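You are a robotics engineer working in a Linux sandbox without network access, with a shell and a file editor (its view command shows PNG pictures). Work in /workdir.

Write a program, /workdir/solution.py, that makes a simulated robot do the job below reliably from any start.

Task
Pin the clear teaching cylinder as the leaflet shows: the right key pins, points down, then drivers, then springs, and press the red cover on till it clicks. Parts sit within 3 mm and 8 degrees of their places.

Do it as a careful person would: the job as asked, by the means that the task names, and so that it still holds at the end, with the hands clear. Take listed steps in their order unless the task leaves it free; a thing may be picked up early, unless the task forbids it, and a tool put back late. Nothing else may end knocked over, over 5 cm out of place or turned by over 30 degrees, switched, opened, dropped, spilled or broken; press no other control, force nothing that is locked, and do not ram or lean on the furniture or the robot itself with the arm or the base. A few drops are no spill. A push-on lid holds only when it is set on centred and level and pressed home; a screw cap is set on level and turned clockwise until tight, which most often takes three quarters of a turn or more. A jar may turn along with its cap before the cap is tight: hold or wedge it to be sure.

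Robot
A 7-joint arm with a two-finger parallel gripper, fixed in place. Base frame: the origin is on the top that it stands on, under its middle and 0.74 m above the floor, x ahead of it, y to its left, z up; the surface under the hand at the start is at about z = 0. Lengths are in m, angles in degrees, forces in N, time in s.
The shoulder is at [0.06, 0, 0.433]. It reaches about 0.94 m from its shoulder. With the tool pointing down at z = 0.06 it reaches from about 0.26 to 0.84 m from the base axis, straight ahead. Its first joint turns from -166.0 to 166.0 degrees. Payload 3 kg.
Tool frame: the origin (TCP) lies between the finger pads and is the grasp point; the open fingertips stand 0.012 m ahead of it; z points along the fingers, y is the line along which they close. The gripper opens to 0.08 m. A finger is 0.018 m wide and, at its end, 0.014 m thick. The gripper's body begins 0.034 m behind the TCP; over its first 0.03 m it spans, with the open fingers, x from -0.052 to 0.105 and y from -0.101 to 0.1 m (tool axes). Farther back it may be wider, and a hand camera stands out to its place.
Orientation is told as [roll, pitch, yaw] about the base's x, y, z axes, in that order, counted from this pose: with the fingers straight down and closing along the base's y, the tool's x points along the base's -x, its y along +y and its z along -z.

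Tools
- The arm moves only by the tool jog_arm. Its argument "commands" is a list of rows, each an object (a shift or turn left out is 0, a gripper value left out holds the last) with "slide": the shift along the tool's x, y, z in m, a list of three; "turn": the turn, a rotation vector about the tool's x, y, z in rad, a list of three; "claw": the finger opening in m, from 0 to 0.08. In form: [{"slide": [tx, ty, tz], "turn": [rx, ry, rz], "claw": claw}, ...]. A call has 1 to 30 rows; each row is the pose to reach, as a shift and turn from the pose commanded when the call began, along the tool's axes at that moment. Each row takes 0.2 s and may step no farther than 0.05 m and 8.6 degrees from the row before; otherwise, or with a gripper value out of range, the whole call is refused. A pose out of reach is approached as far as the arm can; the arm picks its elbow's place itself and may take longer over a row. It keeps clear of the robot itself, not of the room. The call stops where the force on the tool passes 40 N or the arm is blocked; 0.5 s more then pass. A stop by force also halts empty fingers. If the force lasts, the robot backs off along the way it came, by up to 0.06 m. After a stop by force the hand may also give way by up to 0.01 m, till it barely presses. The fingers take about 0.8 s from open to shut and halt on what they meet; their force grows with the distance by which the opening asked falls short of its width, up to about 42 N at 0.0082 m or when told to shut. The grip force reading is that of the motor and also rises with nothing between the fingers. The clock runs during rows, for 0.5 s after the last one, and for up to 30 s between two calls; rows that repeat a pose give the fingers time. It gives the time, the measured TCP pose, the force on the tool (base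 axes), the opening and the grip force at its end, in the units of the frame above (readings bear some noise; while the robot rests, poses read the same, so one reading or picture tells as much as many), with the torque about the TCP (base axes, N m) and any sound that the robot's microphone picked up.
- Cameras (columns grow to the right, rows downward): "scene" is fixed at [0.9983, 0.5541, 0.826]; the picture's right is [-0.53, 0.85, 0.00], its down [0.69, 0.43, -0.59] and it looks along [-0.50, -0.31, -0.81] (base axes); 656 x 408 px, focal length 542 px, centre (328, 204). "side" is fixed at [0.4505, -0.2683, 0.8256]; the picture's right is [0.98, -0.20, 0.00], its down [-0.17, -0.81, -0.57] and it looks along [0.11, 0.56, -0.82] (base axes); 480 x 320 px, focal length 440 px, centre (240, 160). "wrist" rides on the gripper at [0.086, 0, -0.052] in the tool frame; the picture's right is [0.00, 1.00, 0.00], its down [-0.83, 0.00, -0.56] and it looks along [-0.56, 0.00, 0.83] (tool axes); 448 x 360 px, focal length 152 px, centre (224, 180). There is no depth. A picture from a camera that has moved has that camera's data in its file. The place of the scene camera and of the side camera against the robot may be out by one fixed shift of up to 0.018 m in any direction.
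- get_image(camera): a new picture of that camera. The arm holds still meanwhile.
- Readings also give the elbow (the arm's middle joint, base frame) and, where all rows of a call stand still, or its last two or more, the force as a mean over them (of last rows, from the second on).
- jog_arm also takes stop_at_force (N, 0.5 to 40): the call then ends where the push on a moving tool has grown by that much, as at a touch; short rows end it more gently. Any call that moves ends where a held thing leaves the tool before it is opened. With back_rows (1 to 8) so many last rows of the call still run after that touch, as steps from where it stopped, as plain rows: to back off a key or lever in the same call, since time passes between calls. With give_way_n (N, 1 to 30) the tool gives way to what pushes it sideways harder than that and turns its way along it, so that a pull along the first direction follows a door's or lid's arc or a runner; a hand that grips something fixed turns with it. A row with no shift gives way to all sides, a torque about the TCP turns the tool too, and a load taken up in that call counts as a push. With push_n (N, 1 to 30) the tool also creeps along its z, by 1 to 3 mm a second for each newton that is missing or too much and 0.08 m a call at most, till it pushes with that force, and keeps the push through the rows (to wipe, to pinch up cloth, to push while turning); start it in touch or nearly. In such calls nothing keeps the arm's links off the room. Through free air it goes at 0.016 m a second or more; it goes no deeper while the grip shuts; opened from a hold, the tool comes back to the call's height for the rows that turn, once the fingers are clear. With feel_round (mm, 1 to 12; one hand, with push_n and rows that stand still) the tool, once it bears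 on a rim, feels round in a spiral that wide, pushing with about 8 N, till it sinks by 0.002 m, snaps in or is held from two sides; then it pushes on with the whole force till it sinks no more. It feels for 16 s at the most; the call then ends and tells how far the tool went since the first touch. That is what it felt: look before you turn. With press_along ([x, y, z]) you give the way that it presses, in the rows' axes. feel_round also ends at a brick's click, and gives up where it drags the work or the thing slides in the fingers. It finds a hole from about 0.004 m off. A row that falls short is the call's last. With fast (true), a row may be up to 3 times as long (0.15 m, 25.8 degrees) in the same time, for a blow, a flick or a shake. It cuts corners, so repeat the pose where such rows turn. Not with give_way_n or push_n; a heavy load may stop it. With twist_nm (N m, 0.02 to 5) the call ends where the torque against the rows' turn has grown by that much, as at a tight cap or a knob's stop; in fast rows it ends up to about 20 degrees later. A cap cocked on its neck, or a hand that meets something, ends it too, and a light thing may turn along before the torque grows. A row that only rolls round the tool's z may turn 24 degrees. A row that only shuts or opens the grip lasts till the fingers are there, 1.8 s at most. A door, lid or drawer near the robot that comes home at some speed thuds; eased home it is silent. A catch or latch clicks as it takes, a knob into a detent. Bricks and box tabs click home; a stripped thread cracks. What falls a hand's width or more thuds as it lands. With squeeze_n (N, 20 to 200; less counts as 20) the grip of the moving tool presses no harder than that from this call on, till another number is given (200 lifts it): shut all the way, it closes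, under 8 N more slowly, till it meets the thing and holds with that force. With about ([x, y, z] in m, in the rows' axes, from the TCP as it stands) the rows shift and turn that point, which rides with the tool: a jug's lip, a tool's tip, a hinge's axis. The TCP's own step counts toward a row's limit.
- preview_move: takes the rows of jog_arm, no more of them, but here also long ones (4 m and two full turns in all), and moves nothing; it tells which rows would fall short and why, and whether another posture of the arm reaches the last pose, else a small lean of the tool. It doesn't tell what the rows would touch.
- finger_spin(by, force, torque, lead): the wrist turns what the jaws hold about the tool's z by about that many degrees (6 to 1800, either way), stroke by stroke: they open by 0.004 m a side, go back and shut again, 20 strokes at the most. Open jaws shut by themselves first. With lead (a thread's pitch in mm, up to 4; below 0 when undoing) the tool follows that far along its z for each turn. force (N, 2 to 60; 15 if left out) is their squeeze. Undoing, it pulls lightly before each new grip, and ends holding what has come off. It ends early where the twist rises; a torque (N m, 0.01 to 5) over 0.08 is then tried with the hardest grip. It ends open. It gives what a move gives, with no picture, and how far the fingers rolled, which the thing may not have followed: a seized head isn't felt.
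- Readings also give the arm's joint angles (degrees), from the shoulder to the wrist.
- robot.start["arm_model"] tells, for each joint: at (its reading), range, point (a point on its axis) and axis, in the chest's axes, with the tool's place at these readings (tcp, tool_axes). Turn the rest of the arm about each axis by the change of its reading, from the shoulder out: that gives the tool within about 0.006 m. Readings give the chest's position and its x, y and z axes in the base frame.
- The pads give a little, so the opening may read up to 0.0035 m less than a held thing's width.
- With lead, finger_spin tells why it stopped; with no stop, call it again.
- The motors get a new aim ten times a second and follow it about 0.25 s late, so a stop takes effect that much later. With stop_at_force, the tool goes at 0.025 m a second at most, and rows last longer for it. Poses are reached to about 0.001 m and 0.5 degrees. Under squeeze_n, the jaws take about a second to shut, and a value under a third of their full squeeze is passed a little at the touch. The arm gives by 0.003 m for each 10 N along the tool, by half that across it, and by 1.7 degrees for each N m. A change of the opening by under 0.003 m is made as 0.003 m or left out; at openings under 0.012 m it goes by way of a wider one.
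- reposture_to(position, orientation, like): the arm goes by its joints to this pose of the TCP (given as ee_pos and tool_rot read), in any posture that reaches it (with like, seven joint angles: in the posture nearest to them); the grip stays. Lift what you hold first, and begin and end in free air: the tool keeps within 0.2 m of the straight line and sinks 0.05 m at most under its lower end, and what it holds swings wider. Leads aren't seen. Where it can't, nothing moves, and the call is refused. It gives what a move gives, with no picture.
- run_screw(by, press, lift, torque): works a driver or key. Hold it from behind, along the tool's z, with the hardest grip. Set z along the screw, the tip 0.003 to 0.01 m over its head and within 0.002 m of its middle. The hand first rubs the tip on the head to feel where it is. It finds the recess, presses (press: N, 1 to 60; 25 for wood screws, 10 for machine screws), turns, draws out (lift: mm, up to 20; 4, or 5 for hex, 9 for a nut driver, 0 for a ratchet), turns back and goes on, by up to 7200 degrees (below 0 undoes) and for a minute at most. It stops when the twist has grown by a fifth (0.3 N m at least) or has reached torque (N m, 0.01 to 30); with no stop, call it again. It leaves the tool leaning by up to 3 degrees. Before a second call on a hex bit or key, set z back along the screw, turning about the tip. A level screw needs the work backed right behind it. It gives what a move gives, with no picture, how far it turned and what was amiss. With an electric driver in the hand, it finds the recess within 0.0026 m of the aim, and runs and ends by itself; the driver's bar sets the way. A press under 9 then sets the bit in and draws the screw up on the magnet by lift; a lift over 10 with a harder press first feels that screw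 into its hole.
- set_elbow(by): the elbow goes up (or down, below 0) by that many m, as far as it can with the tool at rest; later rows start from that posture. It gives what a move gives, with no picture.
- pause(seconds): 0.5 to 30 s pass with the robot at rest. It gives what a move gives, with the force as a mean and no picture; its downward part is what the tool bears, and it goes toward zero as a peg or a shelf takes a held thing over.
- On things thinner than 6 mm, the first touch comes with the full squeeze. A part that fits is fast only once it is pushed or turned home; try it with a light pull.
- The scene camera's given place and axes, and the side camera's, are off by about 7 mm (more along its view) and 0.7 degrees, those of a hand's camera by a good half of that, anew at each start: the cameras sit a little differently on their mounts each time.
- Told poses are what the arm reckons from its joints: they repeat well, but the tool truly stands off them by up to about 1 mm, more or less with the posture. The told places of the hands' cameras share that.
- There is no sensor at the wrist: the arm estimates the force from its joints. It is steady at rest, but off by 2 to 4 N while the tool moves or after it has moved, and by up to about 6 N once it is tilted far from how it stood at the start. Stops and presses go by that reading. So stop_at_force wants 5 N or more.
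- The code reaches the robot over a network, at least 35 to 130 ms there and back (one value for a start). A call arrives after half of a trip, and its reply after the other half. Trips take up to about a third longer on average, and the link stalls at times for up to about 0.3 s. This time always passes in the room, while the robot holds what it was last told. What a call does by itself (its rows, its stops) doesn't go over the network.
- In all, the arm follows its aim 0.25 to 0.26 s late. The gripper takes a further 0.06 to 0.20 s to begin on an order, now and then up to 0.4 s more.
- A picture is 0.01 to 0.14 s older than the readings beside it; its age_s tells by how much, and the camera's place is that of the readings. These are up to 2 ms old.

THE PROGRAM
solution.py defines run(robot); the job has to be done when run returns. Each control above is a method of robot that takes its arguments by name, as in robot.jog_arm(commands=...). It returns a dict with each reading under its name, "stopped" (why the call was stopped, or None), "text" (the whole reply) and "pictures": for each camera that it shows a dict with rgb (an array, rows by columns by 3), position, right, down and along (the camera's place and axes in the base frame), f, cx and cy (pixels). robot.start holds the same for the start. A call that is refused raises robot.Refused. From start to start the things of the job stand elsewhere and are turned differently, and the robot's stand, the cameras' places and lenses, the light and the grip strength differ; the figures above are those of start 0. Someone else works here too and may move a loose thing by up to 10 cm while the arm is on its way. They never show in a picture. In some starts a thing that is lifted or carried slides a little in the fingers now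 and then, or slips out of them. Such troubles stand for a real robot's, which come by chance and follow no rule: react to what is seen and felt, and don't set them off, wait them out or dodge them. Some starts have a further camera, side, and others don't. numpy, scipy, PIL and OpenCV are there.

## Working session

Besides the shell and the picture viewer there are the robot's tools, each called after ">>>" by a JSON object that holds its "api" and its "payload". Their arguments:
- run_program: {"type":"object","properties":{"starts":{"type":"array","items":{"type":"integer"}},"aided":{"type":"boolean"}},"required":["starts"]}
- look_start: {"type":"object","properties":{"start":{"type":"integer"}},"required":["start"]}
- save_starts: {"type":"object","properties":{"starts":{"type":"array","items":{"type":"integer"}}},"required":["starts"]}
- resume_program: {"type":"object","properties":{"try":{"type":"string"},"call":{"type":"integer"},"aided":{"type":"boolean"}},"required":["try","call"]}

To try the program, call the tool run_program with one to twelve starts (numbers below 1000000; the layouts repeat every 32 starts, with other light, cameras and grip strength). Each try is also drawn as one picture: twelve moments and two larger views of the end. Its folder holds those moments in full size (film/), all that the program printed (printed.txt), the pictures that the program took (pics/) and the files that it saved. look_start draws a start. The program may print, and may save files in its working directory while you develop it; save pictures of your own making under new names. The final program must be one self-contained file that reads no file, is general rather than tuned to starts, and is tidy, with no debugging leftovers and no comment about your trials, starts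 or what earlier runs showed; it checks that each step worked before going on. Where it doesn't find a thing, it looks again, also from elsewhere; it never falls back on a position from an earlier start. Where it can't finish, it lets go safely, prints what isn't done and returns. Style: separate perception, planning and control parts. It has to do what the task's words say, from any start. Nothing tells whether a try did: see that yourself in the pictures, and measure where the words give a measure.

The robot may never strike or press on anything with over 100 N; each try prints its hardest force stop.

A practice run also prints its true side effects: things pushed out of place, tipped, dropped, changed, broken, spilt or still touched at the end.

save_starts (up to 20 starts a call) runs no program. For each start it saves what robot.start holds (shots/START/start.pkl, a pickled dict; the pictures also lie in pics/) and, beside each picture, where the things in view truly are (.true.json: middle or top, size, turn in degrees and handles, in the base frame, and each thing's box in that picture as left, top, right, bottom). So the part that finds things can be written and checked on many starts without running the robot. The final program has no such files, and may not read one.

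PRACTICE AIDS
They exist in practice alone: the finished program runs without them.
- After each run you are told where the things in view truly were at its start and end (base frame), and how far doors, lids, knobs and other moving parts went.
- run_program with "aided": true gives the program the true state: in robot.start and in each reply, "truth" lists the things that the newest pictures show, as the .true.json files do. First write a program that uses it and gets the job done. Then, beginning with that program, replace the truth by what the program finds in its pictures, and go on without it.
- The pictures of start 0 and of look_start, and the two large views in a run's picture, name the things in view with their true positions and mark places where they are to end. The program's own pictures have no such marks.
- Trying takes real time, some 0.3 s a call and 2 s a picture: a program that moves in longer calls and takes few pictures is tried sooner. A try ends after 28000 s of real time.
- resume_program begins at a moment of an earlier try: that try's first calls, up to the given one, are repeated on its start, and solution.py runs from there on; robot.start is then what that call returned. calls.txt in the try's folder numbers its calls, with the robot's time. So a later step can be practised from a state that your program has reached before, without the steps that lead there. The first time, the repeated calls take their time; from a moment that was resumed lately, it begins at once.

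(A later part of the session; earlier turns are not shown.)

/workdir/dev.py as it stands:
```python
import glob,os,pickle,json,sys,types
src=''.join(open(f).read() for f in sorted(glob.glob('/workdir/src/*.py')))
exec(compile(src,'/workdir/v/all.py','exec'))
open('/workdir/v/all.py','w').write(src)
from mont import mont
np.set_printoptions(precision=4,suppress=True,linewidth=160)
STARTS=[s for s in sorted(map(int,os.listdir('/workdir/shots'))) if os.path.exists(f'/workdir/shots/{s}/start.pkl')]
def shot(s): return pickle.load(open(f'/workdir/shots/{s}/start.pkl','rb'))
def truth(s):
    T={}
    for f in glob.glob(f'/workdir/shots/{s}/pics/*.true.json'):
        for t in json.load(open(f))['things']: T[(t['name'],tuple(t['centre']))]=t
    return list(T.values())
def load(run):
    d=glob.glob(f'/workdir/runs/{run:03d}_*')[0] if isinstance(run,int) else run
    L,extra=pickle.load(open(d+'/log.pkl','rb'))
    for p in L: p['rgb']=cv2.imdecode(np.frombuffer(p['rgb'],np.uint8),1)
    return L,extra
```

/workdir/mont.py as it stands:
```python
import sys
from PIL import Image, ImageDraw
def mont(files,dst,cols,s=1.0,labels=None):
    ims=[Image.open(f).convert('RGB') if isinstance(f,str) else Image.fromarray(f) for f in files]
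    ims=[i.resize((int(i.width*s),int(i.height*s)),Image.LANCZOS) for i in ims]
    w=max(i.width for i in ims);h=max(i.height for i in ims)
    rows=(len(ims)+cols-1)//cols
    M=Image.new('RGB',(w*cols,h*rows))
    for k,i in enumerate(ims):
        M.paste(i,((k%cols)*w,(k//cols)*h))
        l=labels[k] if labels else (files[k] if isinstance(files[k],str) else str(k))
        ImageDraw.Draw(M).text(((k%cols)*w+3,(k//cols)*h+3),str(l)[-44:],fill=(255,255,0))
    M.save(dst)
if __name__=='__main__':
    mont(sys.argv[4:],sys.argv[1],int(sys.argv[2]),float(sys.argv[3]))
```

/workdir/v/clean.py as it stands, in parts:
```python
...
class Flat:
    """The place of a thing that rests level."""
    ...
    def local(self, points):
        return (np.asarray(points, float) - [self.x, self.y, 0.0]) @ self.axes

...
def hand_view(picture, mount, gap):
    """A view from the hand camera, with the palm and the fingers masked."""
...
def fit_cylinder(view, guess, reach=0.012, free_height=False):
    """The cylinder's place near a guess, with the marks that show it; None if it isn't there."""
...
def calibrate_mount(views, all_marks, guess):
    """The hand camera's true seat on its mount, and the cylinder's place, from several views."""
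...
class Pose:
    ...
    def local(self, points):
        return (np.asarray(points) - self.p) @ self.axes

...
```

>>> {"api": "run_program", "payload": {"starts": [4,8,15,16,17,20,21,38], "aided": true}}

```text
start 4: the program ran to its end; ended at 36 s after 22 calls; force stops 0; side effects: none; picture: runs/008_start4/film.png
truly, at the start (base frame, m): green key pin middle [0.668, 0.274, 0.014], turned -55.0 degrees; brass driver pin middle [0.457, 0.086, 0.015], turned 48.0 degrees; pin spring middle [0.779, 0.258, 0.012], turned 74.0 degrees; red key pin middle [0.566, 0.18, 0.015], turned 45.0 degrees; brass driver pin middle [0.426, 0.114, 0.015], turned 48.0 degrees; pin spring middle [0.698, 0.313, 0.016], turned 45.0 degrees; purple key pin middle [0.58, 0.041, 0.017], turned 79.0 degrees; brass driver pin middle [0.394, 0.142, 0.015], turned 48.0 degrees; pin spring middle [0.668, 0.343, 0.016], turned 45.0 degrees; yellow key pin middle [0.598, 0.211, 0.017], turned 45.0 degrees; brass driver pin middle [0.363, 0.17, 0.015], turned 48.0 degrees; pin spring middle [0.639, 0.373, 0.016], turned 45.0 degrees; blue key pin middle [0.621, 0.075, 0.016], turned -12.0 degrees; brass driver pin middle [0.332, 0.198, 0.015], turned 48.0 degrees; pin spring middle [0.561, 0.438, 0.012], turned -91.0 degrees; red spring cover middle [0.685, 0.513, 0.008], turned -153.0 degrees
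truly, at the end (base frame, m): green key pin middle [0.668, 0.274, 0.014], turned -55.0 degrees; brass driver pin middle [0.457, 0.086, 0.015], turned 48.0 degrees; pin spring middle [0.779, 0.258, 0.012], turned 74.0 degrees; red key pin middle [0.566, 0.18, 0.015], turned 45.0 degrees; brass driver pin middle [0.426, 0.114, 0.015], turned 48.0 degrees; pin spring middle [0.698, 0.313, 0.016], turned 45.0 degrees; purple key pin middle [0.58, 0.041, 0.017], turned 79.0 degrees; brass driver pin middle [0.394, 0.142, 0.015], turned 48.0 degrees; pin spring middle [0.668, 0.343, 0.016], turned 45.0 degrees; yellow key pin middle [0.598, 0.211, 0.017], turned 45.0 degrees; brass driver pin middle [0.363, 0.17, 0.015], turned 48.0 degrees; pin spring middle [0.639, 0.373, 0.016], turned 45.0 degrees; blue key pin middle [0.621, 0.075, 0.016], turned -12.0 degrees; brass driver pin middle [0.332, 0.198, 0.015], turned 48.0 degrees; pin spring middle [0.561, 0.438, 0.012], turned -91.0 degrees; red spring cover middle [0.685, 0.513, 0.008], turned -153.0 degrees
over True [ 0.5 -0.5 -0.1] [ 0.   0.1 -0.1] [43.2, 9.0, -11.7, 128.4, 2.7, 43.0, -2.0] [ 32.   9.  -0. 129.  -0.  43.   0.]
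cal True [0.2 0.3 0.2] [-0.1 -0.   0.1] [54.3, 24.3, -21.3, 128.1, 17.3, 30.2, 78.2] [ 32.  22.  -0. 129.  -0.  29.  90.]
cal True [0.3 0.5 0.3] [ 0.1 -0.  -0.2] [35.9, 22.6, -3.9, 128.5, 2.8, 29.0, -1.9] [ 32.  22.  -0. 129.  -0.  29.   0.]
cal True [0.2 0.2 0.1] [-0.1  0.3  0.2] [19.4, 23.1, 11.7, 128.3, -9.8, 29.5, -82.6] [ 32.  22.  -0. 129.  -0.  29. -90.]
cal True [-0.1  0.2  0.1] [-0.1 -0.2 -0.1] [2.4, 25.7, 27.8, 127.6, -23.1, 31.5, -163.8] [  32.   22.   -0.  129.   -0.   29. -180.]
survey True [ 0.4  0.4 -0.1] [-0.1 -0.1 -0.1] [13.5, 5.6, -2.4, 151.8, 0.9, 22.6, -0.8] [ 11.   5.  -0. 152.  -0.  23.   0.]
survey True [0.3 0.1 0. ] [-0.   0.1  0.3] [24.1, 4.8, 8.4, 152.9, -1.8, 22.5, 1.5] [ 33.   5.  -0. 153.  -0.  22.   0.]
survey True [ 0.4 -0.1  0. ] [-0.1  0.1  0.1] [17.9, 30.9, -1.5, 109.8, 1.4, 39.4, -0.9] [ 17.  31.  -0. 110.  -0.  39.   0.]
survey True [ 0.1 -0.  -0.5] [-0.1  0.4  0.1] [24.8, 69.1, 1.4, 40.5, -1.3, 70.7, 0.5] [25. 68. -0. 43. -0. 69.  0.]
survey True [-0.1  0.2 -0.1] [-0.  -0.1 -0. ] [34.2, 48.2, 4.8, 79.0, -4.5, 52.9, 2.2] [38. 48. -0. 79. -0. 53.  0.]

start 8: the program ran to its end; ended at 35 s after 22 calls; force stops 0; side effects: none; picture: runs/008_start8/film.png
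truly, at the start (base frame, m): green key pin middle [0.616, 0.237, 0.018], turned 43.0 degrees; brass driver pin middle [0.432, 0.024, 0.015], turned 24.0 degrees; pin spring middle [0.718, 0.177, 0.012], turned -20.0 degrees; red key pin middle [0.552, 0.177, 0.015], turned 43.0 degrees; brass driver pin middle [0.415, 0.063, 0.015], turned 24.0 degrees; pin spring middle [0.698, 0.313, 0.016], turned 45.0 degrees; purple key pin middle [0.65, 0.106, 0.017], turned 96.0 degrees; brass driver pin middle [0.399, 0.101, 0.015], turned 24.0 degrees; pin spring middle [0.668, 0.343, 0.016], turned 45.0 degrees; yellow key pin middle [0.584, 0.207, 0.017], turned 43.0 degrees; brass driver pin middle [0.382, 0.14, 0.015], turned 24.0 degrees; pin spring middle [0.479, 0.365, 0.012], turned 144.0 degrees; blue key pin middle [0.561, 0.024, 0.016], turned -117.0 degrees; brass driver pin middle [0.365, 0.178, 0.015], turned 24.0 degrees; pin spring middle [0.511, 0.449, 0.012], turned -169.0 degrees; red spring cover middle [0.653, 0.513, 0.008], turned -7.0 degrees
truly, at the end (base frame, m): green key pin middle [0.616, 0.237, 0.018], turned 43.0 degrees; brass driver pin middle [0.432, 0.024, 0.015], turned 24.0 degrees; pin spring middle [0.718, 0.177, 0.012], turned -20.0 degrees; red key pin middle [0.552, 0.177, 0.015], turned 43.0 degrees; brass driver pin middle [0.415, 0.063, 0.015], turned 24.0 degrees; pin spring middle [0.698, 0.313, 0.016], turned 45.0 degrees; purple key pin middle [0.65, 0.106, 0.017], turned 96.0 degrees; brass driver pin middle [0.399, 0.101, 0.015], turned 24.0 degrees; pin spring middle [0.668, 0.343, 0.016], turned 45.0 degrees; yellow key pin middle [0.584, 0.207, 0.017], turned 43.0 degrees; brass driver pin middle [0.382, 0.14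, 0.015], turned 24.0 degrees; pin spring middle [0.479, 0.365, 0.012], turned 144.0 degrees; blue key pin middle [0.561, 0.024, 0.016], turned -117.0 degrees; brass driver pin middle [0.365, 0.178, 0.015], turned 24.0 degrees; pin spring middle [0.511, 0.449, 0.012], turned -169.0 degrees; red spring cover middle [0.653, 0.513, 0.008], turned -7.0 degrees
over True [ 0.  -0.1 -0.7] [-0.  -0.2 -0. ] [43.1, 8.8, -10.2, 128.8, 2.3, 42.3, -1.7] [ 33.   9.   0. 129.   0.  43.  -0.]
cal True [-0.3 -0.4 -0.3] [ 0.   0.1 -0.1] [53.0, 23.5, -19.9, 129.1, 16.3, 29.5, 77.2] [ 32.  22.   0. 129.  -0.  29.  89.]
cal True [-0.1  0.2 -0.2] [ 0.1 -0.  -0.1] [34.9, 22.0, -2.8, 129.5, 2.0, 28.5, -2.6] [ 32.  22.   0. 129.   0.  29.  -1.]
cal True [-0.2 -0.2  0. ] [ 0.1 -0.1 -0. ] [17.8, 22.6, 13.2, 129.4, -10.2, 28.9, -84.1] [ 32.  22.   0. 129.   0.  29. -91.]
cal True [ 0.1 -0.  -0.5] [ 0.  -0.1  0.1] [1.1, 25.6, 29.1, 128.5, -24.0, 31.2, -164.4] [  32.   22.    0.  129.    0.   29. -181.]
survey True [-0.2  0.1 -0.1] [-0.1 -0.   0.1] [12.2, 5.8, -1.7, 151.4, 0.6, 22.8, -0.4] [ 10.   6.   0. 151.   0.  23.  -0.]
survey True [-0.3  0.3 -0.3] [ 0.1 -0.1 -0.3] [22.9, 4.3, 9.1, 153.9, -2.2, 21.8, 1.5] [ 32.   4.   0. 154.   0.  22.  -0.]
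survey True [-0.3 -0.4 -0.1] [ 0.2 -0.1 -0.1] [17.5, 30.8, -0.7, 110.0, 0.2, 39.1, -0.3] [ 17.  31.   0. 110.   0.  39.  -0.]
survey True [-0.7 -0.1 -0.5] [-0.1  0.2  0. ] [25.1, 66.8, 2.3, 44.8, -2.2, 68.6, 0.7] [26. 67. -0. 45.  0. 68. -0.]
survey True [-0.6  0.1  0. ] [-0.2 -0.1  0.1] [34.0, 47.0, 5.9, 81.2, -5.2, 51.9, 2.8] [39. 47. -0. 81.  0. 52. -0.]

start 15: the program ran to its end; ended at 35 s after 22 calls; force stops 0; side effects: none; picture: runs/008_start15/film.png
truly, at the start (base frame, m): green key pin middle [0.566, -0.323, 0.018], turned 0.0 degrees; brass driver pin middle [0.281, -0.324, 0.015], turned -12.0 degrees; pin spring middle [0.737, -0.334, 0.012], turned -87.0 degrees; red key pin middle [0.478, -0.323, 0.015], turned 0.0 degrees; brass driver pin middle [0.29, -0.283, 0.015], turned -12.0 degrees; pin spring middle [0.619, -0.355, 0.012], turned -107.0 degrees; purple key pin middle [0.5, -0.439, 0.017], turned -142.0 degrees; brass driver pin middle [0.299, -0.242, 0.015], turned -12.0 degrees; pin spring middle [0.625, -0.315, 0.012], turned -26.0 degrees; yellow key pin middle [0.522, -0.323, 0.017], turned 0.0 degrees; brass driver pin middle [0.308, -0.201, 0.015], turned -12.0 degrees; pin spring middle [0.665, -0.238, 0.016], turned 0.0 degrees; blue key pin middle [0.353, -0.409, 0.016], turned -50.0 degrees; brass driver pin middle [0.317, -0.16, 0.015], turned -12.0 degrees; pin spring middle [0.593, -0.104, 0.012], turned 153.0 degrees; red spring cover middle [0.776, -0.199, 0.008], turned 37.0 degrees
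truly, at the end (base frame, m): green key pin middle [0.566, -0.323, 0.018], turned 0.0 degrees; brass driver pin middle [0.281, -0.324, 0.015], turned -12.0 degrees; pin spring middle [0.737, -0.334, 0.012], turned -87.0 degrees; red key pin middle [0.478, -0.323, 0.015], turned 0.0 degrees; brass driver pin middle [0.29, -0.283, 0.015], turned -12.0 degrees; pin spring middle [0.619, -0.355, 0.012], turned -107.0 degrees; purple key pin middle [0.5, -0.439, 0.017], turned -142.0 degrees; brass driver pin middle [0.299, -0.242, 0.015], turned -12.0 degrees; pin spring middle [0.625, -0.315, 0.012], turned -26.0 degrees; yellow key pin middle [0.522, -0.323, 0.017], turned 0.0 degrees; brass driver pin middle [0.308, -0.201, 0.015], turned -12.0 degrees; pin spring middle [0.665, -0.238, 0.016], turned 0.0 degrees; blue key pin middle [0.353, -0.409, 0.016], turned -50.0 degrees; brass driver pin middle [0.317, -0.16, 0.015], turned -12.0 degrees; pin spring middle [0.593, -0.104, 0.012], turned 153.0 degrees; red spring cover middle [0.776, -0.199, 0.008], turned 37.0 degrees
over True [0.5 0.5 0. ] [ 0.1  0.2 -0.1] [-51.3, 7.3, 26.1, 131.4, -5.0, 42.4, 3.5] [-25.   6.  -0. 132.   0.  42.  -0.]
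cal True [-0.4  0.  -0.4] [0.1 0.2 0.1] [-39.7, 18.2, 13.2, 137.0, -8.9, 25.6, 96.2] [-25.  18.   0. 137.   0.  25.  90.]
cal True [-0.3 -0.8  0.1] [-0.3  0.  -0.1] [-58.4, 20.8, 30.3, 136.3, -22.3, 27.3, 15.3] [-25.  18.   0. 137.   0.  25.  -0.]
cal True [-0.  -0.4  0.4] [-0.1  0.2  0.1] [-75.4, 26.7, 46.3, 134.9, -38.3, 31.9, -63.1] [-25.  18.   0. 137.   0.  25. -90.]
cal True [ 0.4 -0.1  0. ] [ 0.3 -0.2  0.1] [-89.3, 37.4, 60.0, 132.8, -53.9, 40.2, -143.6] [ -25.   18.    0.  137.    0.   25. -180.]
survey True [-0.1  0.3  0. ] [-0.1  0.1  0.2] [-84.8, 7.8, 31.7, 150.1, -9.9, 23.7, 7.2] [-51.   7.  -0. 150.   0.  23.  -0.]
survey True [-0.9  0.3  0.2] [ 0.1 -0.2 -0. ] [-72.8, -0.4, 43.0, 160.3, 0.6, 19.9, -0.5] [-30.  -0.  -0. 160.   0.  20.  -0.]
survey True [0.1 0.  0. ] [ 0.2 -0.  -0.1] [-69.1, 34.0, 30.8, 111.4, -25.8, 41.6, 16.7] [-40.  29.  -0. 112.   0.  38.  -0.]
survey True [ 0.   0.4 -0.1] [0.  0.  0.1] [-45.5, 59.8, 29.0, 64.1, -28.2, 62.5, 11.9] [-28.  56.   0.  65.   0.  59.  -0.]
survey True [-0.5  0.2 -0.2] [-0.   0.2  0.3] [-46.0, 44.8, 35.7, 95.8, -32.3, 50.3, 18.9] [-16.  38.   0.  97.   0.  45.  -0.]

start 16: the program ran to its end; ended at 34 s after 22 calls; force stops 0; side effects: none; picture: runs/008_start16/film.png
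truly, at the start (base frame, m): green key pin middle [0.632, 0.267, 0.018], turned 46.0 degrees; brass driver pin middle [0.471, 0.039, 0.015], turned 48.0 degrees; pin spring middle [0.669, 0.122, 0.012], turned -54.0 degrees; red key pin middle [0.572, 0.203, 0.015], turned 46.0 degrees; brass driver pin middle [0.44, 0.067, 0.015], turned 48.0 degrees; pin spring middle [0.696, 0.309, 0.016], turned 46.0 degrees; purple key pin middle [0.63, 0.108, 0.017], turned -99.0 degrees; brass driver pin middle [0.409, 0.095, 0.015], turned 48.0 degrees; pin spring middle [0.666, 0.338, 0.016], turned 46.0 degrees; yellow key pin middle [0.602, 0.235, 0.017], turned 46.0 degrees; brass driver pin middle [0.377, 0.123, 0.015], turned 48.0 degrees; pin spring middle [0.566, 0.439, 0.012], turned 55.0 degrees; blue key pin middle [0.497, 0.11, 0.016], turned -162.0 degrees; brass driver pin middle [0.344, 0.219, 0.011], turned -91.0 degrees; pin spring middle [0.565, 0.373, 0.007], turned -43.0 degrees; red spring cover middle [0.721, 0.435, 0.008], turned 151.0 degrees
truly, at the end (base frame, m): green key pin middle [0.632, 0.267, 0.018], turned 46.0 degrees; brass driver pin middle [0.471, 0.039, 0.015], turned 48.0 degrees; pin spring middle [0.669, 0.122, 0.012], turned -54.0 degrees; red key pin middle [0.572, 0.203, 0.015], turned 46.0 degrees; brass driver pin middle [0.44, 0.067, 0.015], turned 48.0 degrees; pin spring middle [0.696, 0.309, 0.016], turned 46.0 degrees; purple key pin middle [0.63, 0.108, 0.017], turned -99.0 degrees; brass driver pin middle [0.409, 0.095, 0.015], turned 48.0 degrees; pin spring middle [0.666, 0.338, 0.016], turned 46.0 degrees; yellow key pin middle [0.602, 0.235, 0.017], turned 46.0 degrees; brass driver pin middle [0.377, 0.123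, 0.015], turned 48.0 degrees; pin spring middle [0.566, 0.439, 0.012], turned 55.0 degrees; blue key pin middle [0.497, 0.11, 0.016], turned -162.0 degrees; brass driver pin middle [0.344, 0.219, 0.011], turned -91.0 degrees; pin spring middle [0.565, 0.373, 0.007], turned -43.0 degrees; red spring cover middle [0.721, 0.435, 0.008], turned 151.0 degrees
over True [ 0.2  0.6 -0.4] [0.1 0.3 0. ] [43.1, 7.8, -10.7, 129.9, 2.0, 42.7, -1.3] [ 32.   7.   0. 130.   0.  42.  -0.]
cal True [ 0.6 -0.   0.1] [0.2 0.  0.1] [53.5, 23.4, -20.7, 129.5, 16.5, 29.7, 77.6] [ 31.  22.   0. 130.   0.  28.  89.]
cal True [ 1.1 -0.3 -0.2] [0.1 0.  0.2] [36.8, 21.8, -5.0, 130.0, 3.7, 28.2, -3.4] [ 31.  22.   0. 130.   0.  28.  -1.]
cal True [0.9 0.3 0.4] [ 0.1 -0.2 -0.2] [20.3, 22.1, 10.5, 129.9, -7.9, 28.5, -85.6] [ 31.  22.   0. 130.   0.  28. -91.]
cal True [ 0.7 -0.   0.2] [-0.2  0.2 -0.1] [2.1, 24.7, 27.7, 129.3, -23.1, 30.3, -164.8] [  32.   22.    0.  130.    0.   28. -181.]
survey True [ 0.1  0.3 -0.2] [-0.  -0.1 -0.1] [12.6, 4.8, -2.2, 152.9, 0.6, 22.2, -0.4] [ 10.   5.   0. 153.   0.  22.  -0.]
survey True [ 0.2  0.6 -0.3] [ 0.2  0.2 -0.1] [23.3, 4.0, 8.8, 154.1, -2.0, 22.1, 1.4] [ 32.   4.   0. 154.   0.  22.  -0.]
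survey True [ 0.2 -0.2  0.3] [-0.1  0.2 -0. ] [17.6, 30.0, -1.5, 111.2, 1.4, 39.0, -1.0] [ 16.  30.   0. 112.   0.  39.  -0.]
survey True [ 0.2  0.5 -0.8] [ 0.2 -0.1  0.3] [24.6, 64.5, 1.3, 49.2, -1.5, 66.2, 0.8] [25. 64.  0. 49. -0. 66.  0.]
survey True [0.6 0.2 0.5] [0.1 0.1 0.1] [34.0, 46.9, 4.9, 81.3, -4.7, 52.1, 2.6] [38. 47. -0. 82.  0. 52.  0.]

start 17: the program ran to its end; ended at 34 s after 22 calls; force stops 0; side effects: none; picture: runs/008_start17/film.png
truly, at the start (base frame, m): green key pin middle [0.24, 0.54, 0.018], turned -137.0 degrees; brass driver pin middle [0.398, 0.714, 0.015], turned -142.0 degrees; pin spring middle [0.065, 0.511, 0.012], turned -142.0 degrees; red key pin middle [0.305, 0.6, 0.015], turned -137.0 degrees; brass driver pin middle [0.424, 0.681, 0.015], turned -142.0 degrees; pin spring middle [0.15, 0.465, 0.016], turned -135.0 degrees; purple key pin middle [0.254, 0.621, 0.021], turned -137.0 degrees; brass driver pin middle [0.45, 0.648, 0.015], turned -142.0 degrees; pin spring middle [0.199, 0.487, 0.012], turned 28.0 degrees; yellow key pin middle [0.273, 0.57, 0.017], turned -137.0 degrees; brass driver pin middle [0.476, 0.615, 0.015], turned -142.0 degrees; pin spring middle [0.245, 0.412, 0.012], turned 64.0 degrees; blue key pin middle [0.216, 0.683, 0.016], turned 48.0 degrees; brass driver pin middle [0.5, 0.505, 0.011], turned 49.0 degrees; pin spring middle [0.394, 0.347, 0.012], turned -112.0 degrees; red spring cover middle [0.043, 0.407, 0.008], turned -102.0 degrees
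truly, at the end (base frame, m): green key pin middle [0.24, 0.54, 0.018], turned -137.0 degrees; brass driver pin middle [0.398, 0.714, 0.015], turned -142.0 degrees; pin spring middle [0.065, 0.511, 0.012], turned -142.0 degrees; red key pin middle [0.305, 0.6, 0.015], turned -137.0 degrees; brass driver pin middle [0.424, 0.681, 0.015], turned -142.0 degrees; pin spring middle [0.15, 0.465, 0.016], turned -135.0 degrees; purple key pin middle [0.254, 0.621, 0.021], turned -137.0 degrees; brass driver pin middle [0.45, 0.648, 0.015], turned -142.0 degrees; pin spring middle [0.199, 0.487, 0.012], turned 28.0 degrees; yellow key pin middle [0.273, 0.57, 0.017], turned -137.0 degrees; brass driver pin middle [0.476, 0.615, 0.015], turned -142.0 degrees; pin spring middle [0.245, 0.412, 0.012], turned 64.0 degrees; blue key pin middle [0.216, 0.683, 0.016], turned 48.0 degrees; brass driver pin middle [0.5, 0.505, 0.011], turned 49.0 degrees; pin spring middle [0.394, 0.347, 0.012], turned -112.0 degrees; red spring cover middle [0.043, 0.407, 0.008], turned -102.0 degrees
over True [ 0.7 -0.2 -0.2] [ 0.  -0.3  0.2] [91.4, 14.5, -33.1, 123.4, 11.3, 44.6, -7.7] [ 59.  12.  -0. 123.   0.  44.  -0.]
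cal True [ 0.6 -0.2 -0.5] [0.2 0.1 0.3] [101.5, 32.6, -39.4, 122.3, 35.1, 36.9, 68.6] [ 61.  25.  -0. 124.   0.  31.  92.]
cal True [ 0.1 -0.1  0. ] [0.2 0.  0.1] [86.2, 27.4, -24.1, 123.7, 20.1, 32.6, -11.6] [ 61.  25.  -0. 124.   0.  31.   2.]
cal True [ 0.1 -0.2 -0.3] [-0.   0.2  0.1] [68.9, 25.1, -7.4, 124.3, 5.7, 30.9, -91.6] [ 61.  25.  -0. 124.   0.  31. -88.]
cal True [ 0.6 -0.5 -0.3] [-0.1 -0.   0.1] [51.5, 25.2, 9.1, 124.3, -7.8, 30.9, -172.4] [  61.   25.   -0.  124.    0.   31. -178.]
survey True [-1.8 -5.9  0.4] [ 0.1 -0.1 -3.3] [68.4, 78.6, -16.4, 24.2, 16.3, 78.1, -6.1] None
survey True [ 6.6 -2.3 -0.1] [-0.3 -0.1 -3.6] [68.0, 49.7, -18.5, 78.9, 17.8, 54.2, -13.2] [55. 48. -0. 80.  0. 52. -0.]
survey True [  4.2 -17.    0.1] [ 0.1 -0.3 -3.4] [88.8, 33.3, -14.9, 107.2, 12.4, 40.7, -12.0] [ 75.  35.  -0. 103.   0.  42.  -0.]
survey True [ 14.3 -24.8  -0.6] [ 0.1 -0.2 -3.3] [95.9, 8.7, -12.3, 147.5, 4.5, 23.9, -8.6] [ 85.  11.  -0. 143.   0.  26.  -0.]
survey True [ 20.2 -15.   -0.2] [ 0.1 -0.1 -3.5] [81.4, 4.8, -21.9, 153.6, 4.6, 21.9, -10.3] [ 62.   5.  -0. 153.   0.  22.  -0.]

start 20: the program ran to its end; ended at 32 s after 22 calls; force stops 0; side effects: none; picture: runs/008_start20/film.png
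truly, at the start (base frame, m): green key pin middle [0.483, 0.271, 0.018], turned -179.0 degrees; brass driver pin middle [0.731, 0.254, 0.015], turned 171.0 degrees; pin spring middle [0.365, 0.362, 0.007], turned 177.0 degrees; red key pin middle [0.571, 0.271, 0.015], turned -179.0 degrees; brass driver pin middle [0.725, 0.212, 0.015], turned 171.0 degrees; pin spring middle [0.267, 0.2, 0.012], turned 171.0 degrees; purple key pin middle [0.526, 0.36, 0.017], turned 99.0 degrees; brass driver pin middle [0.719, 0.17, 0.015], turned 171.0 degrees; pin spring middle [0.385, 0.23, 0.016], turned 180.0 degrees; yellow key pin middle [0.527, 0.271, 0.017], turned -179.0 degrees; brass driver pin middle [0.712, 0.129, 0.015], turned 171.0 degrees; pin spring middle [0.36, 0.061, 0.012], turned -108.0 degrees; blue key pin middle [0.689, 0.309, 0.016], turned -61.0 degrees; brass driver pin middle [0.706, 0.087, 0.015], turned 171.0 degrees; pin spring middle [0.466, 0.016, 0.012], turned 94.0 degrees; red spring cover middle [0.243, 0.319, 0.008], turned -113.0 degrees
truly, at the end (base frame, m): green key pin middle [0.483, 0.271, 0.018], turned -179.0 degrees; brass driver pin middle [0.731, 0.254, 0.015], turned 171.0 degrees; pin spring middle [0.365, 0.362, 0.007], turned 177.0 degrees; red key pin middle [0.571, 0.271, 0.015], turned -179.0 degrees; brass driver pin middle [0.725, 0.212, 0.015], turned 171.0 degrees; pin spring middle [0.267, 0.2, 0.012], turned 171.0 degrees; purple key pin middle [0.526, 0.36, 0.017], turned 99.0 degrees; brass driver pin middle [0.719, 0.17, 0.015], turned 171.0 degrees; pin spring middle [0.385, 0.23, 0.016], turned 180.0 degrees; yellow key pin middle [0.527, 0.271, 0.017], turned -179.0 degrees; brass driver pin middle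 [0.712, 0.129, 0.015], turned 171.0 degrees; pin spring middle [0.36, 0.061, 0.012], turned -108.0 degrees; blue key pin middle [0.689, 0.309, 0.016], turned -61.0 degrees; brass driver pin middle [0.706, 0.087, 0.015], turned 171.0 degrees; pin spring middle [0.466, 0.016, 0.012], turned 94.0 degrees; red spring cover middle [0.243, 0.319, 0.008], turned -113.0 degrees
over True [ 0.1 -0.7 -0.4] [-0.1 -0.1  0.1] [27.6, -0.1, -10.1, 140.4, 0.1, 39.6, 0.0] [ 18.  -0.   0. 140.  -0.  40.   0.]
cal True [-0.  -0.   0.1] [0.1 0.1 0.1] [34.0, 18.4, -14.0, 136.7, 10.4, 26.0, 83.8] [ 19.  18.   0. 137.  -0.  25.  91.]
cal True [ 0.3 -0.3 -0.3] [-0.   0.2  0.1] [16.8, 17.8, 1.8, 136.8, -1.2, 25.6, 2.0] [ 19.  18.   0. 137.  -0.  25.   1.]
cal True [0.1 0.5 0.1] [-0.1  0.  -0.1] [1.6, 18.6, 15.9, 136.6, -11.5, 26.1, -80.7] [ 19.  18.   0. 137.   0.  25. -89.]
cal True [ 0.2  0.2 -0.2] [ 0.  0. -0.] [-16.3, 21.6, 32.3, 135.9, -24.9, 27.9, -161.2] [  19.   18.    0.  137.   -0.   25. -179.]
survey True [-0.6 -0.1 -0.3] [0.1 0.2 0. ] [23.0, 52.4, -2.6, 71.2, 2.4, 56.7, -1.1] [21. 52.  0. 71.  0. 56.  0.]
survey True [ 0.1 -0.1  0.4] [-0.1 -0.1  0.1] [15.9, 36.5, -5.4, 100.1, 4.8, 43.5, -2.9] [ 11.  36.   0. 100.   0.  44.   0.]
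survey True [-0.2 -0.2  0.5] [ 0.1 -0.1  0.2] [31.5, 27.5, 2.7, 115.8, -2.2, 36.7, 1.6] [ 34.  28.   0. 116.   0.  37.   0.]
survey True [ 0.2  0.  -0.1] [-0.2 -0.   0.2] [36.3, 6.4, 10.0, 150.6, -2.4, 23.2, 1.9] [ 47.   6.   0. 151.  -0.  23.   0.]
survey True [-0.6 -0.7 -0.1] [-0.  -0.2 -0. ] [23.0, -3.0, -1.2, 164.0, -0.2, 18.8, 0.1] [ 22.  -3.   0. 164.  -0.  19.   0.]

start 21: the program ran to its end; ended at 35 s after 22 calls; force stops 0; side effects: none; picture: runs/008_start21/film.png
truly, at the start (base frame, m): green key pin middle [0.605, 0.399, 0.014], turned 7.0 degrees; brass driver pin middle [0.459, 0.132, 0.015], turned 39.0 degrees; pin spring middle [0.692, 0.39, 0.016], turned 45.0 degrees; red key pin middle [0.534, 0.248, 0.015], turned 45.0 degrees; brass driver pin middle [0.432, 0.164, 0.015], turned 39.0 degrees; pin spring middle [0.663, 0.419, 0.016], turned 45.0 degrees; purple key pin middle [0.585, 0.228, 0.021], turned 45.0 degrees; brass driver pin middle [0.405, 0.196, 0.015], turned 39.0 degrees; pin spring middle [0.657, 0.466, 0.012], turned -29.0 degrees; yellow key pin middle [0.565, 0.279, 0.017], turned 45.0 degrees; brass driver pin middle [0.329, 0.382, 0.011], turned 125.0 degrees; pin spring middle [0.603, 0.479, 0.016], turned 45.0 degrees; blue key pin middle [0.554, 0.197, 0.02], turned 45.0 degrees; brass driver pin middle [0.292, 0.364, 0.011], turned -29.0 degrees; pin spring middle [0.466, 0.534, 0.012], turned -39.0 degrees; red spring cover middle [0.628, 0.605, 0.008], turned 126.0 degrees
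truly, at the end (base frame, m): green key pin middle [0.605, 0.399, 0.014], turned 7.0 degrees; brass driver pin middle [0.459, 0.132, 0.015], turned 39.0 degrees; pin spring middle [0.692, 0.39, 0.016], turned 45.0 degrees; red key pin middle [0.534, 0.248, 0.015], turned 45.0 degrees; brass driver pin middle [0.432, 0.164, 0.015], turned 39.0 degrees; pin spring middle [0.663, 0.419, 0.016], turned 45.0 degrees; purple key pin middle [0.585, 0.228, 0.021], turned 45.0 degrees; brass driver pin middle [0.405, 0.196, 0.015], turned 39.0 degrees; pin spring middle [0.657, 0.466, 0.012], turned -29.0 degrees; yellow key pin middle [0.565, 0.279, 0.017], turned 45.0 degrees; brass driver pin middle [0.329, 0.382, 0.011], turned 125.0 degrees; pin spring middle [0.603, 0.479, 0.016], turned 45.0 degrees; blue key pin middle [0.554, 0.197, 0.02], turned 45.0 degrees; brass driver pin middle [0.292, 0.364, 0.011], turned -29.0 degrees; pin spring middle [0.466, 0.534, 0.012], turned -39.0 degrees; red spring cover middle [0.628, 0.605, 0.008], turned 126.0 degrees
over True [ 0.5 -0.   0. ] [-0.1 -0.1 -0.1] [41.1, 12.9, 1.2, 122.5, -0.2, 44.5, 0.0] [ 42.  13.   0. 123.   0.  45.   0.]
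cal True [-0.1 -0.1 -0.4] [ 0.3  0.2 -0. ] [52.9, 26.6, -9.9, 122.0, 8.6, 32.4, 84.4] [ 43.  26.   0. 122.   0.  32.  90.]
cal True [-0.1 -0.1  0. ] [ 0.   0.1 -0.2] [36.7, 26.2, 5.7, 122.3, -4.7, 31.8, 3.3] [ 43.  26.   0. 122.   0.  32.   0.]
cal True [-0. -0.  0.] [-0.2  0.1  0.1] [19.3, 28.4, 22.7, 121.6, -19.6, 33.7, -76.1] [ 43.  26.   0. 122.   0.  32. -90.]
cal True [-0.  -0.1 -0.1] [-0.  -0.1 -0. ] [3.7, 33.4, 38.4, 120.5, -34.2, 37.4, -156.8] [  43.   26.    0.  122.    0.   32. -180.]
survey True [-0.2  0.   0.1] [-0.2 -0.1 -0.1] [14.5, 4.9, 12.0, 152.9, -2.2, 22.1, 1.4] [ 27.   5.   0. 153.   0.  22.   0.]
survey True [-0.7  0.3  0.2] [ 0.  0. -0.] [25.6, 9.6, 20.7, 146.5, -8.2, 24.7, 5.9] [ 48.   9.   0. 147.   0.  25.   0.]
survey True [ 0.2 -0.8 -0.1] [-0.2 -0.   0.2] [17.5, 31.3, 9.9, 109.8, -7.7, 39.5, 5.1] [ 27.  31.   0. 110.   0.  39.   0.]
survey True [-6.  -7.3 -0.3] [-0.1  0.2  0.2] [30.5, 76.2, 9.4, 28.0, -9.3, 76.4, 1.8] None
survey True [-5.5 -6.5 -0.1] [ 0.  -0.2  0.2] [37.1, 55.6, 13.7, 66.8, -13.2, 58.9, 6.0] [46. 57.  0. 63.  0. 60.  0.]

start 38: the program ran to its end; ended at 34 s after 22 calls; force stops 0; side effects: none; picture: runs/008_start38/film.png
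truly, at the start (base frame, m): green key pin middle [0.57, -0.211, 0.018], turned 0.0 degrees; brass driver pin middle [0.361, -0.299, 0.011], turned -8.0 degrees; pin spring middle [0.799, -0.168, 0.012], turned 115.0 degrees; red key pin middle [0.482, -0.211, 0.015], turned 0.0 degrees; brass driver pin middle [0.338, -0.171, 0.015], turned 8.0 degrees; pin spring middle [0.631, -0.256, 0.012], turned 4.0 degrees; purple key pin middle [0.619, -0.312, 0.017], turned 109.0 degrees; brass driver pin middle [0.332, -0.13, 0.015], turned 8.0 degrees; pin spring middle [0.665, -0.18, 0.016], turned 0.0 degrees; yellow key pin middle [0.526, -0.211, 0.017], turned 0.0 degrees; brass driver pin middle [0.326, -0.088, 0.015], turned 8.0 degrees; pin spring middle [0.714, -0.139, 0.007], turned 99.0 degrees; blue key pin middle [0.403, -0.324, 0.016], turned 78.0 degrees; brass driver pin middle [0.321, -0.047, 0.015], turned 8.0 degrees; pin spring middle [0.654, -0.037, 0.012], turned 67.0 degrees; red spring cover middle [0.782, -0.055, 0.008], turned 72.0 degrees
truly, at the end (base frame, m): green key pin middle [0.57, -0.211, 0.018], turned 0.0 degrees; brass driver pin middle [0.361, -0.299, 0.011], turned -8.0 degrees; pin spring middle [0.799, -0.168, 0.012], turned 115.0 degrees; red key pin middle [0.482, -0.211, 0.015], turned 0.0 degrees; brass driver pin middle [0.338, -0.171, 0.015], turned 8.0 degrees; pin spring middle [0.631, -0.256, 0.012], turned 4.0 degrees; purple key pin middle [0.619, -0.312, 0.017], turned 109.0 degrees; brass driver pin middle [0.332, -0.13, 0.015], turned 8.0 degrees; pin spring middle [0.665, -0.18, 0.016], turned 0.0 degrees; yellow key pin middle [0.526, -0.211, 0.017], turned 0.0 degrees; brass driver pin middle [0.326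, -0.088, 0.015], turned 8.0 degrees; pin spring middle [0.714, -0.139, 0.007], turned 99.0 degrees; blue key pin middle [0.403, -0.324, 0.016], turned 78.0 degrees; brass driver pin middle [0.321, -0.047, 0.015], turned 8.0 degrees; pin spring middle [0.654, -0.037, 0.012], turned 67.0 degrees; red spring cover middle [0.782, -0.055, 0.008], turned 72.0 degrees
over True [ 0.1 -0.  -0.4] [ 0.1  0.2 -0. ] [-33.6, 0.5, 18.1, 139.6, -0.3, 40.2, 0.3] [-16.   0.  -0. 140.  -0.  40.   0.]
cal True [-0.5 -0.3 -0.2] [-0.   0.2  0.2] [-25.8, 14.7, 10.7, 142.6, -6.4, 23.0, 96.2] [-14.  14.  -0. 143.  -0.  23.  92.]
cal True [-0.7 -0.8 -0.3] [0.1 0.3 0.1] [-41.9, 16.3, 25.3, 142.0, -17.1, 24.4, 13.9] [-14.  14.  -0. 143.  -0.  23.   2.]
cal True [-0.6 -0.7 -0.4] [-0.1  0.2  0.1] [-58.9, 20.1, 40.7, 141.2, -30.4, 26.6, -66.7] [-14.  14.  -0. 143.  -0.  23. -88.]
cal True [-0.5 -0.2 -0.5] [-0.2 -0.1  0.1] [-75.0, 28.1, 55.6, 139.4, -46.4, 32.7, -145.7] [ -14.   14.   -0.  143.   -0.   23. -178.]
survey True [-0.1 -0.4 -0.3] [-0.1  0.1  0.2] [-75.4, -2.2, 36.6, 162.3, 4.2, 19.6, -2.9] [-40.  -2.  -0. 162.  -0.  19.   0.]
survey True [-0.7  0.6 -0.7] [ 0.2 -0.1 -0. ] [-61.3, -6.5, 52.1, 165.5, 15.3, 19.0, -10.4] [-14.  -4.  -0. 166.  -0.  19.   0.]
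survey True [-0.3 -0.6 -0.2] [-0.2  0.3  0. ] [-65.3, 27.3, 33.8, 123.2, -25.0, 36.5, 16.9] [-31.  23.  -0. 124.   0.  33.   0.]
survey True [-0.3  0.1 -0.2] [ 0.2 -0.1  0.1] [-42.7, 52.5, 30.6, 79.0, -29.3, 56.3, 14.7] [-20.  48.  -0.  80.   0.  53.   0.]
survey True [-0.1  0.3  0. ] [-0.1 -0.2  0.1] [-39.5, 43.3, 37.3, 99.6, -33.5, 48.6, 20.0] [ -7.  36.  -0. 101.   0.  43.   0.]
```

```bash
cd /workdir; cat > t_cal.py <<'E'
from dev import *
out={}
for d in sorted(glob.glob('runs/00[78]_*')):
    L,c=load(d);c=Flat(*c);s=int(d.split('start')[1])
    V=[];M=[];msg=''
    for p in L[:5]:
        v=hand_view(p,np.zeros(6),0.08);r=fit_cylinder(v,c,0.016,True)
        if r is None: msg+=' FAIL';continue
        V.append(v);M.append(r[1]);msg+=' %d'%len(r[1].local)
    m,c2,res=calibrate_mount(V,M,c)
    V=[hand_view(p,m,.08) for p in L[:-1]]
    F=[fit_cylinder(v,c2,0.004) for v in V]
    print(s,msg,'mount',(m[:3]*1e3).round(1),np.degrees(m[3:]).round(2),'res %.2f'%res,' '.join('-' if f is None else '(%.1f %.1f)'%tuple(1e3*c2.local([f[0].x,f[0].y,0])[:2]) for f in F))
    out[s]=(d,m,(c2.x,c2.y,c2.yaw))
pickle.dump(out,open('v/cals.pkl','wb'))
E
python3 t_cal.py; python3 - <<'E'
import sys; sys.path.insert(0,'/workdir')
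from dev import *
ims=[]
for d in('007_start13','008_start21','008_start38'):
    L,c=load('/workdir/runs/'+d);ims+=[L[i]['rgb'][:300] for i in(2,5,8)]
mont(ims,'/workdir/v/a.png',3,1.45)
E
```

```text
1  212 228 218 212 218 mount [ 3.8  3.2 -3.5] [ 0.1  -0.17 -0.27] res 0.12 (-0.0 0.0) (0.0 0.1) (0.2 -0.3) (-0.3 -0.1) (0.1 -0.0) (-0.1 0.1) (0.1 0.5) (-0.1 -0.3) - -
10  215 225 221 223 220 mount [-0.3 -0.7 -1.4] [-0.01 -0.1  -0.31] res 0.10 (0.0 -0.0) (0.1 -0.0) (-0.1 -0.0) (-0.0 -0.1) (0.0 0.0) (-1.4 0.8) (-0.0 0.8) (-0.9 -0.3) - -
13  224 228 224 229 223 mount [ 0.7 -3.8  6.8] [-0.02  0.07  0.48] res 0.12 (-0.1 0.0) (-0.3 0.0) (0.1 0.1) (0.1 -0.0) (-0.0 -0.0) (-1.2 -0.4) (0.3 -0.0) (-0.3 -0.6) - -
14  150 225 218 230 224 mount [-2.5 -3.6  5.2] [ 0.13 -0.37  0.11] res 0.12 (-0.1 0.1) (-0.1 -0.1) (-0.1 0.1) (-0.0 0.0) (-0.1 0.1) (0.5 -0.9) (0.3 -1.0) (1.0 -0.0) - -
15  212 230 219 221 211 mount [1.5 0.1 4.1] [-0.36  0.31 -0.  ] res 0.13 (-0.0 -0.0) (-0.2 -0.0) (0.2 -0.1) (-0.0 -0.1) (0.1 -0.1) (-1.6 1.8) (-0.2 1.3) - - -
16  161 228 216 230 226 mount [13.8 -1.3 -4.4] [-0.47 -3.58  5.68] res 0.13 (0.7 -0.3) (0.1 0.2) (0.1 0.0) (0.1 0.1) (0.0 0.0) - - (0.8 4.1) - -
17  154 221 207 187 201 mount [1.2 0.4 2.3] [-0.26 -0.2   0.06] res 0.17 (0.1 -0.1) (0.3 -0.3) (-0.2 0.1) (-0.1 0.0) (0.0 0.2) - - (-0.8 -0.2) (-0.7 -1.0) (0.2 -1.0)
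20  178 221 214 209 208 mount [ 0.9  2.2 -3.3] [-0.16 -0.07  0.21] res 0.14 (0.2 0.1) (0.0 -0.2) (-0.1 0.0) (-0.0 -0.2) (-0.1 0.1) - - (0.4 -0.7) (0.8 0.2) -
21  212 222 228 229 209 mount [0.6 2.1 0.1] [ 0.03  0.03 -0.28] res 0.12 (0.5 -0.0) (0.1 -0.1) (0.1 0.0) (-0.0 -0.1) (0.1 0.0) - (0.7 -0.5) (0.2 -0.6) - -
38  221 227 219 229 211 mount [-1.3 -0.2  0.1] [ 0.35  0.08 -0.04] res 0.11 (-0.0 -0.0) (0.0 0.2) (-0.0 0.1) (0.0 -0.0) (-0.2 0.1) (-0.9 -0.6) (0.2 -0.4) (-0.2 -0.7) - -
4  200 230 223 230 222 mount [ 0.6 -2.8 -5.5] [0.14 0.   0.28] res 0.11 (-0.0 0.1) (-0.0 -0.0) (0.0 -0.0) (0.1 -0.0) (0.1 0.0) (1.1 -2.5) (-0.4 -1.9) (2.3 0.1) - -
8  205 226 219 228 219 mount [ 0.9 -3.1  2.9] [ 0.18 -0.37  0.11] res 0.13 (0.0 -0.0) (0.1 0.2) (0.1 -0.1) (-0.1 -0.1) (-0.2 -0.0) (-0.4 -0.5) (0.3 -0.3) (0.1 -0.3) - -
```

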